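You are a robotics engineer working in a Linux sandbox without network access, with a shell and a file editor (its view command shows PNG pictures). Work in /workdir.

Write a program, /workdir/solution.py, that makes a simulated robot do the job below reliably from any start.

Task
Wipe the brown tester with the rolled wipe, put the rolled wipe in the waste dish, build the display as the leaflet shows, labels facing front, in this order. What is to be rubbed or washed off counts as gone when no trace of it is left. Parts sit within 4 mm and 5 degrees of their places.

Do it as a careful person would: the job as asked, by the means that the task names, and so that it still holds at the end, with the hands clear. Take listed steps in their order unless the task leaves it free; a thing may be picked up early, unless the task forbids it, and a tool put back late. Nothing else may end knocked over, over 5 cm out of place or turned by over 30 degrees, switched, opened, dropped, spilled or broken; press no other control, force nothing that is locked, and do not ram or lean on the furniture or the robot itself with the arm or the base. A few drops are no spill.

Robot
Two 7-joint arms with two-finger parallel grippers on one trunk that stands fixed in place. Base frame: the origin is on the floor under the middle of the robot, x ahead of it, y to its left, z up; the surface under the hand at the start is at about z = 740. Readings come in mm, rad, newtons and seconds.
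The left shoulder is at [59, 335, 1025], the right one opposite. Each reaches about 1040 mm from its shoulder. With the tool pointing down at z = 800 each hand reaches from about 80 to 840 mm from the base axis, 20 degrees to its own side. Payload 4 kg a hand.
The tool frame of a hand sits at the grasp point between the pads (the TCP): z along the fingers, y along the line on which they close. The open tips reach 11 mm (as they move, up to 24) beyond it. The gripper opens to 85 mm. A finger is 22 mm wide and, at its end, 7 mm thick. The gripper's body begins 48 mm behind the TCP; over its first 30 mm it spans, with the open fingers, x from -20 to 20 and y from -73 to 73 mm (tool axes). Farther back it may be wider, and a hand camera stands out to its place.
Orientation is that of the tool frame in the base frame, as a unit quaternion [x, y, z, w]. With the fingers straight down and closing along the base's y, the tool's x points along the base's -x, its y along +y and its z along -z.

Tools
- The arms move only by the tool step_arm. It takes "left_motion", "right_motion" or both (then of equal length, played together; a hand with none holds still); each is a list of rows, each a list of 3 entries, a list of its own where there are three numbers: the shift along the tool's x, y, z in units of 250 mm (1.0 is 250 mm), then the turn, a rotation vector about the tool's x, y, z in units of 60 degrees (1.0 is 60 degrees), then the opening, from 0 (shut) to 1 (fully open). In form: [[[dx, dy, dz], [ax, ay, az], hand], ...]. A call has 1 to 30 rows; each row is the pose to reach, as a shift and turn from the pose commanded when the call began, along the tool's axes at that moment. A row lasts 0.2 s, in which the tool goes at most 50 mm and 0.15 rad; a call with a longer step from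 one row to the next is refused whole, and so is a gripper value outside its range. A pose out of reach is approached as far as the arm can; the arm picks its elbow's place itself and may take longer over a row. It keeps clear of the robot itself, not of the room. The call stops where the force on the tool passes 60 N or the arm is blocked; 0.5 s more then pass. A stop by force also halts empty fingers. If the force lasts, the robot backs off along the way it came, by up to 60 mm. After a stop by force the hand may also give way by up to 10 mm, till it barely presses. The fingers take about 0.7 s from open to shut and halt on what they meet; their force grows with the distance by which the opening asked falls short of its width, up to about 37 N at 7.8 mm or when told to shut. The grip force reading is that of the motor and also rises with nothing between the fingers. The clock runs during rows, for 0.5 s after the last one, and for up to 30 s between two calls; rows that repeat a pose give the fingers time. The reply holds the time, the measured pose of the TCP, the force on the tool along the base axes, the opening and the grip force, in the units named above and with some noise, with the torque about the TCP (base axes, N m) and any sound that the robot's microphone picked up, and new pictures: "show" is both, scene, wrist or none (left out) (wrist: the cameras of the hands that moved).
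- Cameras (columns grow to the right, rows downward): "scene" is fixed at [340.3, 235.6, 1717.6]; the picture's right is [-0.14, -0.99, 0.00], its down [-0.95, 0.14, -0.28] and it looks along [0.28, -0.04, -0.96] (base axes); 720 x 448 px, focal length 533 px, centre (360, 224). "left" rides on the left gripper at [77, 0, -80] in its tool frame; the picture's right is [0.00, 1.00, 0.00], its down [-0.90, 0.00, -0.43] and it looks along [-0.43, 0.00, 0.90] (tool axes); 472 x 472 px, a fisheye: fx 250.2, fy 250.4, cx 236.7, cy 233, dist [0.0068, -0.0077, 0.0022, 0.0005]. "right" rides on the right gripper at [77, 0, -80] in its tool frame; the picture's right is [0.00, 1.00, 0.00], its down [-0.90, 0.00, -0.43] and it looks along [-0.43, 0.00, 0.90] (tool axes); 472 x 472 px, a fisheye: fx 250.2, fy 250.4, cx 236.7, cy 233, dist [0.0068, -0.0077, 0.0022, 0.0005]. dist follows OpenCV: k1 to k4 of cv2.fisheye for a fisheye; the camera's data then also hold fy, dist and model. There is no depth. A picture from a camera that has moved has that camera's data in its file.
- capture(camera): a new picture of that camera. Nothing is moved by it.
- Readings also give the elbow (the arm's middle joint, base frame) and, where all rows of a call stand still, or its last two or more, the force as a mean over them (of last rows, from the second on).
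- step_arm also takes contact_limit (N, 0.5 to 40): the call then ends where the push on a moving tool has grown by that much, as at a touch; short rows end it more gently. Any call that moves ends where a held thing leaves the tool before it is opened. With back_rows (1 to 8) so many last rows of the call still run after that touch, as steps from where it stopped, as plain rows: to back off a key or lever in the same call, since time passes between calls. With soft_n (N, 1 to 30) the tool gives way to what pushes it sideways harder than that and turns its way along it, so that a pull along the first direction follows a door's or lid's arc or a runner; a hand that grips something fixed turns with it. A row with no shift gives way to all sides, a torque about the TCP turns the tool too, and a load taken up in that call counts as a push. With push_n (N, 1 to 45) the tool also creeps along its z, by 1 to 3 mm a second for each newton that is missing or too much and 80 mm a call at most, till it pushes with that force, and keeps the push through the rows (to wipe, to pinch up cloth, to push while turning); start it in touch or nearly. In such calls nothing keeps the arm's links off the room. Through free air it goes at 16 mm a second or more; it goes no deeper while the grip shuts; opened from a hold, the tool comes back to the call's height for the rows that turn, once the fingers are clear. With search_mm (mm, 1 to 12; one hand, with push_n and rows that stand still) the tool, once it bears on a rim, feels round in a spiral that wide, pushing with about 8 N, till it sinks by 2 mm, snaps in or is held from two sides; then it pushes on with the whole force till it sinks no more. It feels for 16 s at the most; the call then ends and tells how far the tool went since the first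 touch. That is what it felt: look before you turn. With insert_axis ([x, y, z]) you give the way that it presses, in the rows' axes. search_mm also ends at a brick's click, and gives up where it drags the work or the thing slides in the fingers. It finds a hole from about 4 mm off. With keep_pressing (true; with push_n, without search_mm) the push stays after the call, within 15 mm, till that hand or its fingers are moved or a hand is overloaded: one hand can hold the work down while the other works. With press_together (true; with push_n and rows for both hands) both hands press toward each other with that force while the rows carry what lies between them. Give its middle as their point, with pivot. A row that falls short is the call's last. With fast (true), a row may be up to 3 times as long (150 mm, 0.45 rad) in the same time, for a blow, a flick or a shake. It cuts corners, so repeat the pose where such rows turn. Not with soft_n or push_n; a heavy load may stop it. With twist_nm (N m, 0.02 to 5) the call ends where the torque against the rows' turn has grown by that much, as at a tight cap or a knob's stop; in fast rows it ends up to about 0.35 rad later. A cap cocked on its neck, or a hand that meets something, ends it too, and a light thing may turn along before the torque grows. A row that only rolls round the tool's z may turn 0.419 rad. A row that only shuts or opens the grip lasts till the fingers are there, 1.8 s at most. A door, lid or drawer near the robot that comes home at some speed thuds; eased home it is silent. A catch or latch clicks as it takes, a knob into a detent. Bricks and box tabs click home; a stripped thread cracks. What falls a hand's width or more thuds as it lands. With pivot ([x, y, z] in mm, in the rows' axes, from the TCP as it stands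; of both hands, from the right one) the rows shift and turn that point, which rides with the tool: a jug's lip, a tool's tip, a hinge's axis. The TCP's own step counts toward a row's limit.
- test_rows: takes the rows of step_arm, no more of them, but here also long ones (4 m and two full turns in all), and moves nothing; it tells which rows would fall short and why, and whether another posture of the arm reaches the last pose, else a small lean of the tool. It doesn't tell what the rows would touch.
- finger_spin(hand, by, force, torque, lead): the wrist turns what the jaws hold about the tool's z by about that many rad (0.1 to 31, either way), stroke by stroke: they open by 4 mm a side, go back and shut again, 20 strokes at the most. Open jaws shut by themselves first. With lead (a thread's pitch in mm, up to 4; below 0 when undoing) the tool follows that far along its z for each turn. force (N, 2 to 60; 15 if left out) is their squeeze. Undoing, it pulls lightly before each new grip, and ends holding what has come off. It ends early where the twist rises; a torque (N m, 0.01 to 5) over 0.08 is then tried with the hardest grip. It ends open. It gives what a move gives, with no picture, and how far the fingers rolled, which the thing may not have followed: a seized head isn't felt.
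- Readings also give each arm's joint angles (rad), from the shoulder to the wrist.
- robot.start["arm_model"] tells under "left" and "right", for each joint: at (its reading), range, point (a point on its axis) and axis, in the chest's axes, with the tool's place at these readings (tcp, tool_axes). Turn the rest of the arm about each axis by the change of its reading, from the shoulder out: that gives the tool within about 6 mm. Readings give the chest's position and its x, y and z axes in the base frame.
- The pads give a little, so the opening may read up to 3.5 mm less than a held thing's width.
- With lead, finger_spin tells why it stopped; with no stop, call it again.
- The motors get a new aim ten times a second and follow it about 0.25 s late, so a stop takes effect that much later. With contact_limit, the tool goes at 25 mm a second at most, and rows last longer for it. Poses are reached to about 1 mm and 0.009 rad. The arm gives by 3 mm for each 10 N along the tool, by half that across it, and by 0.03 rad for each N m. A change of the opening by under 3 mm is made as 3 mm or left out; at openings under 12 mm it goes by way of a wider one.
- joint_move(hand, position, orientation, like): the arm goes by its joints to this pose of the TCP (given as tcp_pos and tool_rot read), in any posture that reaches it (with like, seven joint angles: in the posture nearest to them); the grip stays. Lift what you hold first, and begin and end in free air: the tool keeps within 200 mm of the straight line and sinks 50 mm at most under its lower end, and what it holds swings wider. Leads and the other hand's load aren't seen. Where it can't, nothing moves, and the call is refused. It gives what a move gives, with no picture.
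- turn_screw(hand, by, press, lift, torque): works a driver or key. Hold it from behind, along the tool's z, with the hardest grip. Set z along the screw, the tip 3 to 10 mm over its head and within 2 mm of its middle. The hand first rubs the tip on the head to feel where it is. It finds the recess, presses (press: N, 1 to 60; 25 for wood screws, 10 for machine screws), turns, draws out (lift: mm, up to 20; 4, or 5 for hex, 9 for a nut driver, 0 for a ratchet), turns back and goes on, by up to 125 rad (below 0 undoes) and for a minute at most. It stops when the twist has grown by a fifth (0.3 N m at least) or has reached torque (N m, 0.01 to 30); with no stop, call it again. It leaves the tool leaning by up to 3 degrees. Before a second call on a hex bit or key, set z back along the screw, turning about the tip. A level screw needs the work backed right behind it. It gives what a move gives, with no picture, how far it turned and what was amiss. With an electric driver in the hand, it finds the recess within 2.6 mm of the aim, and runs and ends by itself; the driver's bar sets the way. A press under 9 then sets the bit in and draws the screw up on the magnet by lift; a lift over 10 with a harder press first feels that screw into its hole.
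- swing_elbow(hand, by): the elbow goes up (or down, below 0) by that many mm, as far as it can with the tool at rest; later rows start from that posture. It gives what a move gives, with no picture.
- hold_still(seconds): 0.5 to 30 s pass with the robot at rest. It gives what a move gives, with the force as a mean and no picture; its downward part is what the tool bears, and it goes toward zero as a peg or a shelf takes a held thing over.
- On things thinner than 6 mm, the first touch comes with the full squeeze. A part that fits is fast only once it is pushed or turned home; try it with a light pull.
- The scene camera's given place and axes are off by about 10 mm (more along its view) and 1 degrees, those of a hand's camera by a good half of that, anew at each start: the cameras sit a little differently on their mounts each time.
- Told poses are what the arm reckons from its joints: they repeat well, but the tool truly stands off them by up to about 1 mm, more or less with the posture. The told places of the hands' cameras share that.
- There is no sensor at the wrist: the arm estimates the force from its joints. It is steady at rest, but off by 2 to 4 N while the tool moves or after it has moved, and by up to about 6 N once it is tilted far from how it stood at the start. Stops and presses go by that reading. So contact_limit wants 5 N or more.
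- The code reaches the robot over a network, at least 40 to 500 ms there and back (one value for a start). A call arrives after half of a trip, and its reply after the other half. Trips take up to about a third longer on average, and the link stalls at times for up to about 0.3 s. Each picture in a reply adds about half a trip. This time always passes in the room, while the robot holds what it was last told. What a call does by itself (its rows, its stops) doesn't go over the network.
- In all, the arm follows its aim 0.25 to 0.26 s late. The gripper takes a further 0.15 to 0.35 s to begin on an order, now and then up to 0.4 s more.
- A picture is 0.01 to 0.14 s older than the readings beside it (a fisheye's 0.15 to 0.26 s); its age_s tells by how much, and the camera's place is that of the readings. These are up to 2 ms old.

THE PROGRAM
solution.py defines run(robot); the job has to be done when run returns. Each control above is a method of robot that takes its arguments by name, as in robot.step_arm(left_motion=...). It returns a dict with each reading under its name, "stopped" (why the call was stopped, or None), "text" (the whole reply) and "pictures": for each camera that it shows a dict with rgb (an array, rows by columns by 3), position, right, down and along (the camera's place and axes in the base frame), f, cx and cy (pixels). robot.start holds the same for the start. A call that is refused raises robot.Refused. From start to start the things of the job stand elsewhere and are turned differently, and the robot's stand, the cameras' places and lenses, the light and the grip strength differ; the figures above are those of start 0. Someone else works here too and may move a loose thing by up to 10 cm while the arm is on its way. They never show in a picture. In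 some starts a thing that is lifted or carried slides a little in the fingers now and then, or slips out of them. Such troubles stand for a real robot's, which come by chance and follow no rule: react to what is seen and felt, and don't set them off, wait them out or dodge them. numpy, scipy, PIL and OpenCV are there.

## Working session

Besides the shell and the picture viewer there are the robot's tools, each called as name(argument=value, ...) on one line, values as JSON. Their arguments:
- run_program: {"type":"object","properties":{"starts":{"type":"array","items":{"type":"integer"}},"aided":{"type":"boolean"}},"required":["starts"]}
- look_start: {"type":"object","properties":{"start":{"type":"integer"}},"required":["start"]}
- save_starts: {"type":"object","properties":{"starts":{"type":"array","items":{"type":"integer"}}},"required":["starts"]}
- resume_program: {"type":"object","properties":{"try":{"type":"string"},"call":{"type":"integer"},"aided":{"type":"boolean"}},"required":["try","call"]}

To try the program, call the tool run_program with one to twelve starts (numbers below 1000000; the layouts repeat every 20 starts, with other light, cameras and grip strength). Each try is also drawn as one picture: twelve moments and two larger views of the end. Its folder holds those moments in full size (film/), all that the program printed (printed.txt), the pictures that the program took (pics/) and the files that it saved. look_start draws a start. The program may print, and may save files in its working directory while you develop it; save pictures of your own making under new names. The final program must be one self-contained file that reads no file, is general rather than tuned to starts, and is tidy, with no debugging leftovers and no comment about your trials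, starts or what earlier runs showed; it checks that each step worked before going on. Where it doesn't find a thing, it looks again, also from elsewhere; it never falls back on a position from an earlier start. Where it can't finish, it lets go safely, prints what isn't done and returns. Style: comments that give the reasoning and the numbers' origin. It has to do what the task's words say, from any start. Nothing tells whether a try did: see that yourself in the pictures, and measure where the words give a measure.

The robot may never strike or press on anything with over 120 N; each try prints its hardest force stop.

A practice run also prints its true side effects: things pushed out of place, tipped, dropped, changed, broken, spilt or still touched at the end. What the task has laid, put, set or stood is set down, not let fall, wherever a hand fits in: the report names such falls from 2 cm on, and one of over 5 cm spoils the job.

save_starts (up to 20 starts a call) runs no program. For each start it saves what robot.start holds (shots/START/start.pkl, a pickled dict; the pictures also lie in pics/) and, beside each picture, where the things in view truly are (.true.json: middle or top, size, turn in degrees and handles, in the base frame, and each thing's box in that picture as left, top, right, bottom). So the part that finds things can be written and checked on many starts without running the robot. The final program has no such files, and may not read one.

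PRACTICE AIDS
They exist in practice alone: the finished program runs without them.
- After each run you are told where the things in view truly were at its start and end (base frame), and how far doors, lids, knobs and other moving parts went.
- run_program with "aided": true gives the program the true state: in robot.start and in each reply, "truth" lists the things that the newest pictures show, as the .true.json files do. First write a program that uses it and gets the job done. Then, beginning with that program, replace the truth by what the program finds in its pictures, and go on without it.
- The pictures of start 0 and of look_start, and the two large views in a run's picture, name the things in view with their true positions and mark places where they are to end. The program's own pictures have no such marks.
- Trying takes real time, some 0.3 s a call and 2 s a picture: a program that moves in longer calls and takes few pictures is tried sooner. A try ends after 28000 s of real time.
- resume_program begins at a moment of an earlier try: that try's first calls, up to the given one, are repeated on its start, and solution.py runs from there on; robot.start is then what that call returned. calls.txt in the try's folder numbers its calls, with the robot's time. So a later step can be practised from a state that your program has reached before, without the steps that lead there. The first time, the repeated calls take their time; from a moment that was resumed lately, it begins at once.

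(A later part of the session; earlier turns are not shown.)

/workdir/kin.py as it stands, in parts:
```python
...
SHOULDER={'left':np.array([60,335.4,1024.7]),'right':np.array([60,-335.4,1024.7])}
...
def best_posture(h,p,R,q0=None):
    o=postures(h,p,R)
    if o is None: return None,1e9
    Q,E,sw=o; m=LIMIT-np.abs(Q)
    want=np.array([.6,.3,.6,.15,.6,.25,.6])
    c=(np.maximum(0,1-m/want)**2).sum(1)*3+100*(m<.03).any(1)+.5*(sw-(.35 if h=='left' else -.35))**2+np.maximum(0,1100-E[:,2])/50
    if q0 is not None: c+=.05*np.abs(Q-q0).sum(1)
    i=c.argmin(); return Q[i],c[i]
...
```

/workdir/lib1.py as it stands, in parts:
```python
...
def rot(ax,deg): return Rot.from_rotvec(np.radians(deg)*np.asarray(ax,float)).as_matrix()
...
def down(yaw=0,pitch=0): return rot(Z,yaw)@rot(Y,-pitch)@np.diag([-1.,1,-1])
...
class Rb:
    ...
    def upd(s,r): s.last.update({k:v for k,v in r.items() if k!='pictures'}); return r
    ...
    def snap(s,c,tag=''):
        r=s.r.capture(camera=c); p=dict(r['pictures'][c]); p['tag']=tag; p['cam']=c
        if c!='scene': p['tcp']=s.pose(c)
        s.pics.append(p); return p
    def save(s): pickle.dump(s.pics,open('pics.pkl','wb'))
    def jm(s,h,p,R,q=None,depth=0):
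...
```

View /workdir/v/a.png

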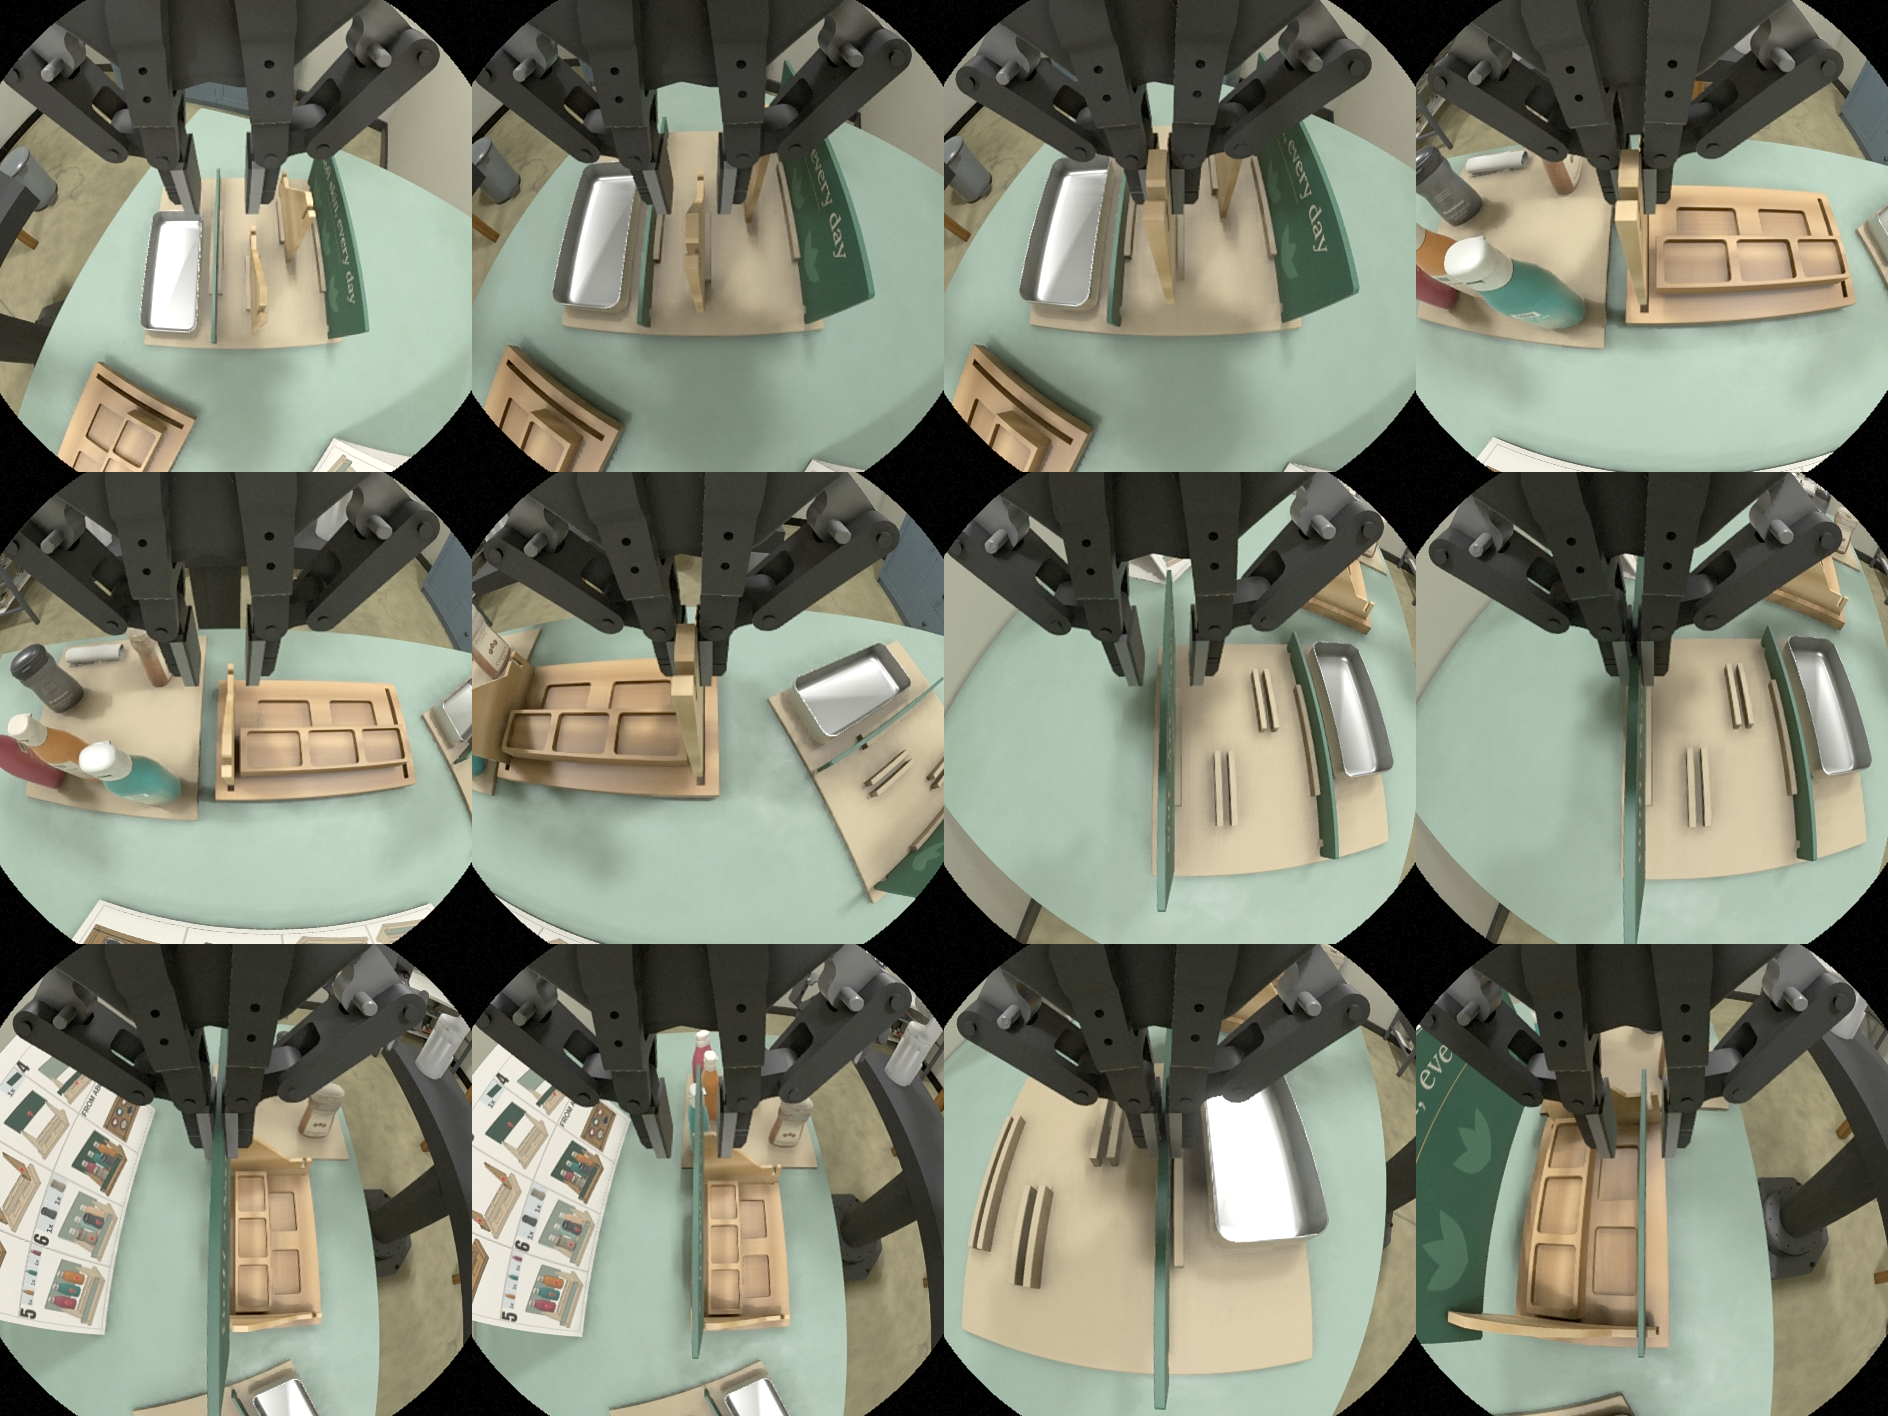

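```bash
cd /workdir
python3 - <<'E'
import pickle,numpy as np
for i in list(range(20))+[20,40,60,80,100,120,140]:
    s=pickle.load(open(f'/workdir/shots/{i}/start.pkl','rb'))
    print(i,np.round(s['left_tcp_pos']),np.round(s['right_tcp_pos']),np.round(s['left_tool_rot'],2),np.round(s['right_tool_rot'],2),s['left_joint angles'][6],s['right_joint angles'][6],s['chest position'])
E
cat fake.py; python3 -c "
import cv2,numpy as np
ims=[cv2.resize(cv2.imread(f'/workdir/shots/{i}/pics/000_scene.png'),(360,224),interpolation=cv2.INTER_AREA) for i in range(20)]
cv2.imwrite('/workdir/v/a.png',np.vstack([np.hstack(ims[i:i+5]) for i in range(0,20,5)]))"
```

```text
0 [ 479.  256. 1012.] [ 444. -122. 1092.] [0. 1. 0. 0.] [0. 1. 0. 0.] 2.798 2.475 [-0.1, -0.0, 1024.7]
1 [ 497.  220. 1009.] [ 508. -194.  988.] [0. 1. 0. 0.] [0. 1. 0. 0.] 2.632 2.456 [0.1, -0.0, 1025.0]
2 [ 506.  196. 1037.] [ 484. -247. 1074.] [0. 1. 0. 0.] [-0.  1.  0.  0.] 2.615 2.501 [0.0, -0.2, 1025.0]
3 [ 510.  186. 1005.] [ 478. -258. 1046.] [0. 1. 0. 0.] [-0.  1.  0.  0.] 2.449 2.471 [0.1, -0.2, 1024.8]
4 [ 445.  117. 1050.] [ 467. -278. 1043.] [ 0.  1. -0.  0.] [-0.  1. -0.  0.] 2.384 2.395 [-0.1, 0.1, 1024.8]
5 [ 346.  703. 1020.] [ 456. -590. 1034.] [0. 1. 0. 0.] [0. 1. 0. 0.] -2.103 -2.4 [0.1, -0.0, 1024.8]
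6 [ 452.  596. 1037.] [ 510. -365. 1032.] [0. 1. 0. 0.] [ 0.  1. -0.  0.] -2.36 -2.719 [0.0, -0.2, 1024.8]
7 [ 527.  133. 1009.] [ 516. -302. 1015.] [0. 1. 0. 0.] [-0.  1.  0.  0.] 2.484 2.628 [0.1, -0.1, 1024.9]
8 [ 518.  163. 1002.] [ 451. -304. 1044.] [-0.  1.  0.  0.] [0. 1. 0. 0.] 2.484 2.398 [-0.1, -0.0, 1024.9]
9 [ 301.  580. 1097.] [ 523. -146. 1024.] [-0.  1.  0.  0.] [-0.  1.  0.  0.] -2.325 2.508 [-0.1, -0.0, 1024.6]
10 [ 514.  275. 1002.] [ 512. -180.  998.] [0. 1. 0. 0.] [-0.  1.  0.  0.] 2.672 2.475 [0.1, -0.0, 1024.8]
11 [ 516.  170. 1016.] [ 528. -339.  993.] [-0.  1.  0.  0.] [0. 1. 0. 0.] 2.621 2.623 [-0.1, -0.1, 1024.8]
12 [ 516.  172. 1040.] [ 466. -279. 1086.] [-0.  1.  0.  0.] [-0.  1.  0. -0.] 2.536 2.52 [0.0, -0.0, 1024.9]
13 [ 491.  232. 1060.] [ 520. -158. 1026.] [0. 1. 0. 0.] [0. 1. 0. 0.] 2.761 2.52 [0.1, -0.1, 1024.8]
14 [ 504.  205. 1046.] [ 366. -690. 1007.] [-0.  1.  0.  0.] [-0.  1.  0. -0.] 2.51 -2.314 [0.2, -0.0, 1024.9]
15 [ 370.  688. 1002.] [ 335. -545. 1062.] [ 0.  1.  0. -0.] [0. 1. 0. 0.] -2.302 -2.44 [0.0, -0.0, 1024.8]
16 [ 504.  205. 1023.] [ 486. -243. 1020.] [0. 1. 0. 0.] [0. 1. 0. 0.] 2.494 2.539 [-0.0, 0.0, 1024.7]
17 [514. 178. 998.] [ 455. -298. 1043.] [-0.  1.  0.  0.] [0. 1. 0. 0.] 2.327 2.395 [0.0, 0.1, 1024.8]
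18 [ 526.  134. 1008.] [ 364. -692. 1013.] [0. 1. 0. 0.] [0. 1. 0. 0.] 2.48 -2.229 [-0.2, 0.1, 1024.7]
19 [ 533.  106. 1010.] [ 405. -219. 1095.] [0. 1. 0. 0.] [0. 1. 0. 0.] 2.459 2.47 [0.0, 0.1, 1024.7]
20 [ 342.  705. 1018.] [ 446. -110. 1072.] [0. 1. 0. 0.] [0. 1. 0. 0.] -2.098 2.471 [0.1, 0.1, 1024.5]
40 [547. 307. 989.] [ 444. -117. 1082.] [0. 1. 0. 0.] [-0.  1.  0.  0.] 2.77 2.473 [-0.1, -0.0, 1024.7]
60 [ 335.  713. 1040.] [ 460. -587. 1045.] [0. 1. 0. 0.] [ 0.  1. -0.  0.] -2.126 -2.37 [-0.0, 0.0, 1024.7]
80 [505. 275. 993.] [ 460. -586. 1042.] [ 0.  1. -0.  0.] [-0.  1.  0.  0.] 2.484 -2.377 [0.1, -0.1, 1024.9]
100 [550. 362. 994.] [ 373.  -51. 1064.] [-0.  1.  0. -0.] [0. 1. 0. 0.] -2.738 2.367 [0.0, -0.0, 1024.9]
120 [ 335.  713. 1017.] [ 518. -163. 1011.] [0. 1. 0. 0.] [-0.  1.  0.  0.] -2.248 2.491 [-0.0, 0.0, 1024.7]
140 [ 476.  262. 1047.] [ 450.  -93. 1043.] [0. 1. 0. 0.] [0. 1. 0. 0.] 2.588 2.398 [0.2, -0.1, 1024.8]
# dry run: checks row limits only
import numpy as np,pickle,sys
from scipy.spatial.transform import Rotation as Rot
import kin
class Fake:
    class Refused(Exception): pass
    def __init__(s,i):
        s.start=pickle.load(open(f'shots/{i}/start.pkl','rb')); s.st=dict(s.start); s.st['stopped']=None; s.st['text']=''
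    def step_arm(s,**k):
        for h in('left','right'):
            m=k.get(h+'_motion')
            if not m: continue
            assert len(m)<=30
            p0=np.array(s.st[h+'_tcp_pos']); R0=Rot.from_quat(s.st[h+'_tool_rot']); pp,RR=p0,R0
            for r in m:
                p=p0+R0.apply(np.array(r[0])*250); R=R0*Rot.from_rotvec(np.array(r[1])*np.pi/3); w=(RR.inv()*R).as_rotvec()
                roll=np.hypot(w[0],w[1])<1e-3 and np.linalg.norm(p-pp)<.01
                if np.linalg.norm(p-pp)>50 or np.linalg.norm(w)>(.419 if roll else .15): print('ROW too long',h,np.linalg.norm(p-pp),w)
                if kin.postures(h,p,R.as_matrix()) is None: print('reach',h,p)
                pp,RR=p,R
            s.st[h+'_tcp_pos']=pp; s.st[h+'_tool_rot']=RR.as_quat()
        s.st['time']+=len(m or k.get('left_motion'))*.2+.7
        return dict(s.st)
    def joint_move(s,hand,position,orientation,like):
        s.st[hand+'_tcp_pos']=position; s.st[hand+'_tool_rot']=orientation; s.st[hand+'_joint angles']=like; s.st['time']+=4; return dict(s.st)
    def capture(s,camera): return dict(s.st)
if __name__=='__main__':
    import solution
    for i in sys.argv[1:]: solution.run(Fake(int(i)))
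```

View /workdir/v/a.png

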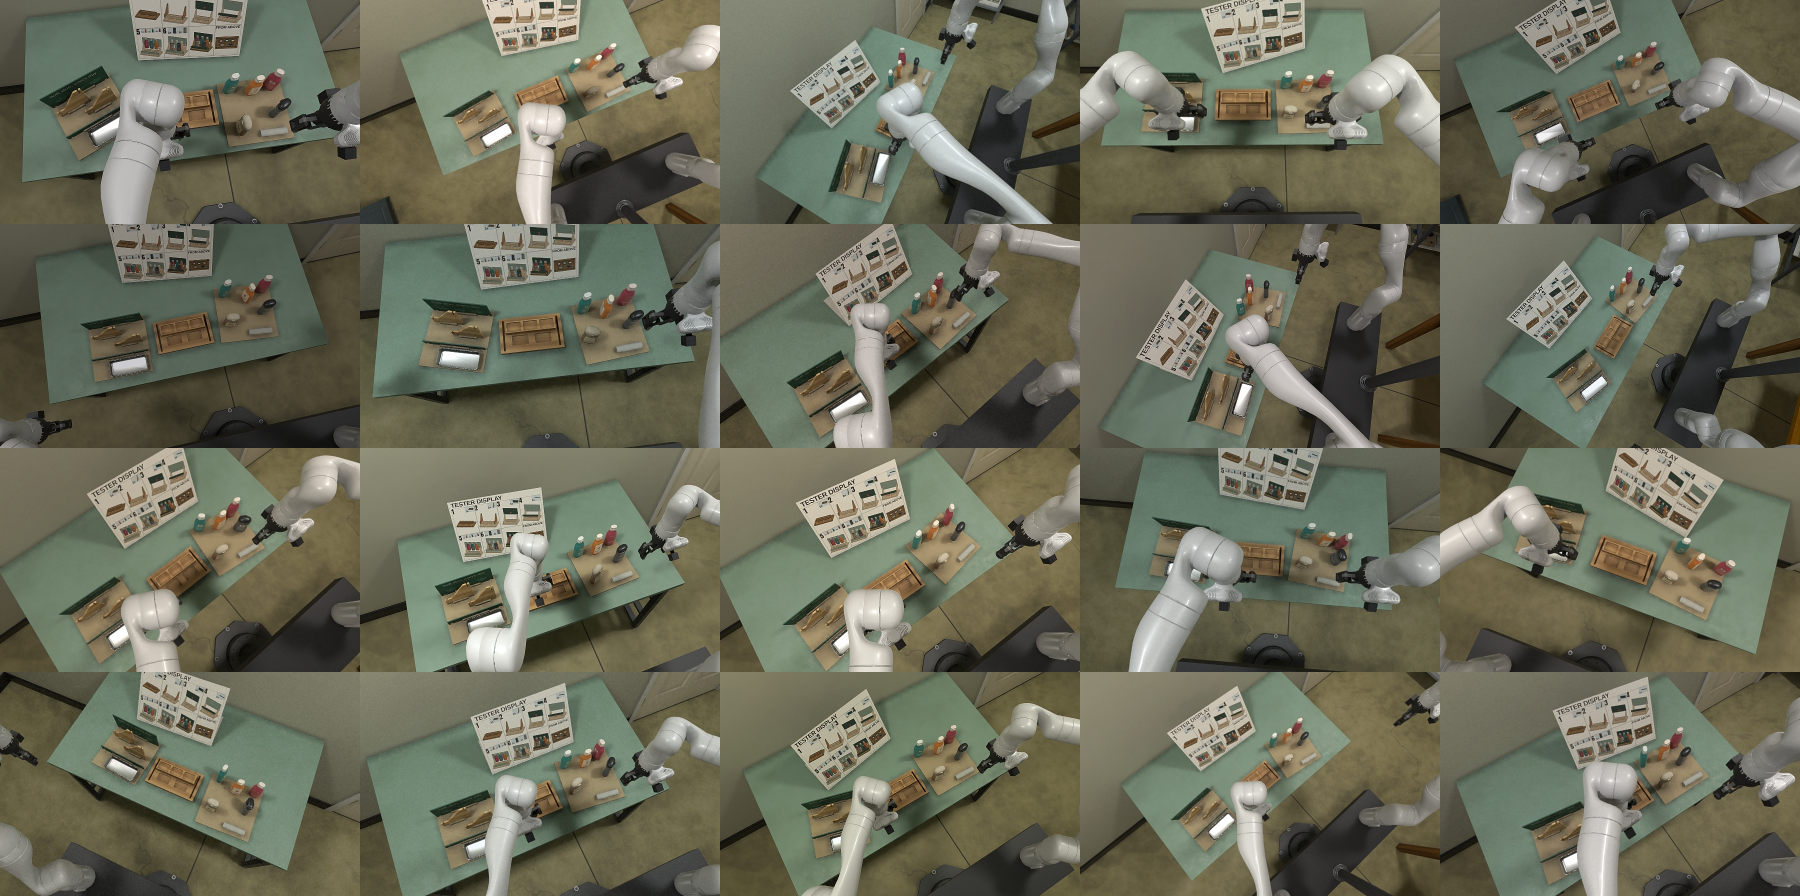

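```bash
cd /workdir && cat > exp.py <<'E'
def unit(v): return v/np.linalg.norm(v)
def leaning(h,p,yaw,deg):
    n=unit((np.asarray(p,float)-SHOULDER[h])*[1,1,0]); return rot(np.cross(n,Z),deg)@down(yaw)
def view(h,target,dist,R):
    return np.asarray(target,float)-dist*(R@unit(np.array([-.2,0,1.])))-R@[77,0,-80],R
def run(robot):
    b=Rb(robot)
    try: go(b,robot)
    finally: b.save()
def go(b,robot):
    T={t['name']:t for t in robot.start['truth']}; B=np.array(T['display base']['centre'] if 'display base' in T else [625,95,763.])
    def look(h,p,R,tag):
        q,c=best_posture(h,p,R,np.array(b.last[h+'_joint angles']))
        if c>20: print('skip',h,tag,np.round(p),c); return
        b.jm(h,p,R); robot.hold_still(seconds=.5); b.upd(robot.hold_still(seconds=.5)); b.snap(h,tag)
    b.jm('left',[480,600,1020],down(-90))
    for h,s in (('right',-1),('left',1)):
        y0={'right':-160,'left':430}[h]
        for x,y,yaw,ln in [(520,y0+s*190,-90*s,0),(570,y0+s*20,-90*s,5),(540,y0-s*160,-90*s,10),(600,y0-s*30,180,5),(560,y0-s*100,90*s,10),(450,y0+s*40,90*s,20)]:
            p=np.array([x,y,1000.]); look(h,p,leaning(h,p,yaw,ln),'survey')
        az=np.degrees(np.arctan2(B[1]-SHOULDER[h][1],B[0]-SHOULDER[h][0]))
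        for d,ln,dist in [(100*s,28,270),(0,20,260),(-100*s,18,260)]:
            look(h,*view(h,B,dist,leaning(h,B,az+180+d,ln)),'base')
        b.jm(h,[420,s*480,1020],down(-90*s))
E
cat kin.py lib1.py exp.py > solution.py
python3 - <<'E'
import sys; sys.path.insert(0,'/workdir')
import os; os.chdir('/workdir')
from solution import *
for by in (20,170):
  B=np.array([625,by,763.])
  for h,s in (('right',-1),('left',1)):
    y0={'right':-160,'left':430}[h]
    for x,y,yaw,ln in [(520,y0+s*190,-90*s,0),(570,y0+s*20,-90*s,5),(540,y0-s*160,-90*s,10),(600,y0-s*30,180,5),(560,y0-s*100,90*s,10),(450,y0+s*40,90*s,20)]:
        p=np.array([x,y,1000.]); q,c=best_posture(h,p,leaning(h,p,yaw,ln)); print(h,p,c.round(2) if q is not None else None,q.round(2) if q is not None else None)
    az=np.degrees(np.arctan2(B[1]-SHOULDER[h][1],B[0]-SHOULDER[h][0]))
    for d,ln,dist in [(100*s,28,270),(0,20,260),(-100*s,18,260)]:
        p,R=view(h,B,dist,leaning(h,B,az+180+d,ln)); q,c=best_posture(h,p,R); print(h,p.round(),c.round(2) if q is not None else None,q.round(2) if q is not None else None)
E
```

```text
right [ 520. -350. 1000.] 0.0 [-0.49  0.47 -0.7   1.51  0.31  1.28 -1.82]
right [ 570. -180. 1000.] 0.0 [-0.05  0.56 -0.6   1.34  0.33  1.25 -2.12]
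right [ 540.    0. 1000.] 0.0 [ 0.31  0.62 -0.55  1.24  0.36  1.2  -2.43]
right [ 600. -130. 1000.] 0.0 [ 0.1   0.66 -0.52  1.15  0.33  1.33 -0.58]
right [ 560.  -60. 1000.] 0.0 [ 0.18  0.58 -0.58  1.3   0.36  1.17  0.81]
right [ 450. -200. 1000.] 0.0 [-0.82  0.27 -1.4   2.    0.47  0.79  0.77]
right [542.  -4. 928.] 0.0 [ 0.18  0.55 -0.65  1.77 -2.35 -0.54  0.68]
right [554. -25. 919.] 0.0 [ 0.18  0.6  -0.6   1.62  0.55  0.71 -0.45]
right [597. -28. 931.] 0.0 [ 0.2   0.67 -0.54  1.43  0.45  0.84  1.46]
left [ 520.  620. 1000.] 0.0 [-0.83  0.63 -0.54  1.19  0.31  1.4  -1.24]
left [ 570.  450. 1000.] 0.0 [-0.59  0.54 -0.62  1.38  0.33  1.24 -1.61]
left [ 540.  270. 1000.] 0.0 [-0.4   0.42 -0.78  1.62  0.37  1.07 -2.03]
left [ 600.  400. 1000.] 0.0 [-0.44  0.58 -0.58  1.3   0.33  1.27 -0.13]
left [ 560.  330. 1000.] 0.0 [-0.48  0.45 -0.73  1.56  0.37  1.08  1.25]
left [ 450.  470. 1000.] 0.0 [-1.49  0.27 -1.4   2.    0.47  0.79  1.43]
left [541.  40. 928.] 0.0 [ 0.09  0.52 -0.68  1.83 -2.32 -0.52  0.63]
left [551.  61. 919.] 0.0 [ 0.1   0.57 -0.63  1.7   0.57  0.68 -0.48]
left [594.  67. 931.] 0.0 [ 0.11  0.63 -0.57  1.51  0.47  0.81  1.43]
right [ 520. -350. 1000.] 0.0 [-0.49  0.47 -0.7   1.51  0.31  1.28 -1.82]
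right [ 570. -180. 1000.] 0.0 [-0.05  0.56 -0.6   1.34  0.33  1.25 -2.12]
right [ 540.    0. 1000.] 0.0 [ 0.31  0.62 -0.55  1.24  0.36  1.2  -2.43]
right [ 600. -130. 1000.] 0.0 [ 0.1   0.66 -0.52  1.15  0.33  1.33 -0.58]
right [ 560.  -60. 1000.] 0.0 [ 0.18  0.58 -0.58  1.3   0.36  1.17  0.81]
right [ 450. -200. 1000.] 0.0 [-0.82  0.27 -1.4   2.    0.47  0.79  0.77]
right [547. 132. 928.] 0.0 [ 0.48  0.71 -0.52  1.43  0.63  0.65 -2.25]
right [562. 114. 919.] 0.0 [ 0.48  0.77 -0.48  1.26  0.47  0.86 -0.31]
right [605. 118. 931.] 0.0 [ 0.5   0.86 -0.44  1.01  0.4   1.02  1.57]
left [ 520.  620. 1000.] 0.0 [-0.83  0.63 -0.54  1.19  0.31  1.4  -1.24]
left [ 570.  450. 1000.] 0.0 [-0.59  0.54 -0.62  1.38  0.33  1.24 -1.61]
left [ 540.  270. 1000.] 0.0 [-0.4   0.42 -0.78  1.62  0.37  1.07 -2.03]
left [ 600.  400. 1000.] 0.0 [-0.44  0.58 -0.58  1.3   0.33  1.27 -0.13]
left [ 560.  330. 1000.] 0.0 [-0.48  0.45 -0.73  1.56  0.37  1.08  1.25]
left [ 450.  470. 1000.] 0.0 [-1.49  0.27 -1.4   2.    0.47  0.79  1.43]
left [539. 171. 928.] 0.0 [-0.26  0.44 -0.82  2.02 -2.21 -0.48  0.48]
left [544. 194. 919.] 0.0 [-0.24  0.48 -0.74  1.89  0.63  0.62 -0.57]
left [584. 209. 931.] 0.0 [-0.22  0.53 -0.67  1.72  0.51  0.73  1.37]
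```

```bash
cd /workdir && sed -i 's/robot.hold_still(seconds=.5); b.upd/b.upd/; s/(100\*s,28,270),(0,20,260),(-100\*s,18,260)/(100*s,22,285),(0,20,275),(-100*s,18,275)/' exp.py && cat kin.py lib1.py exp.py > solution.py
```

```text
(no output)
```

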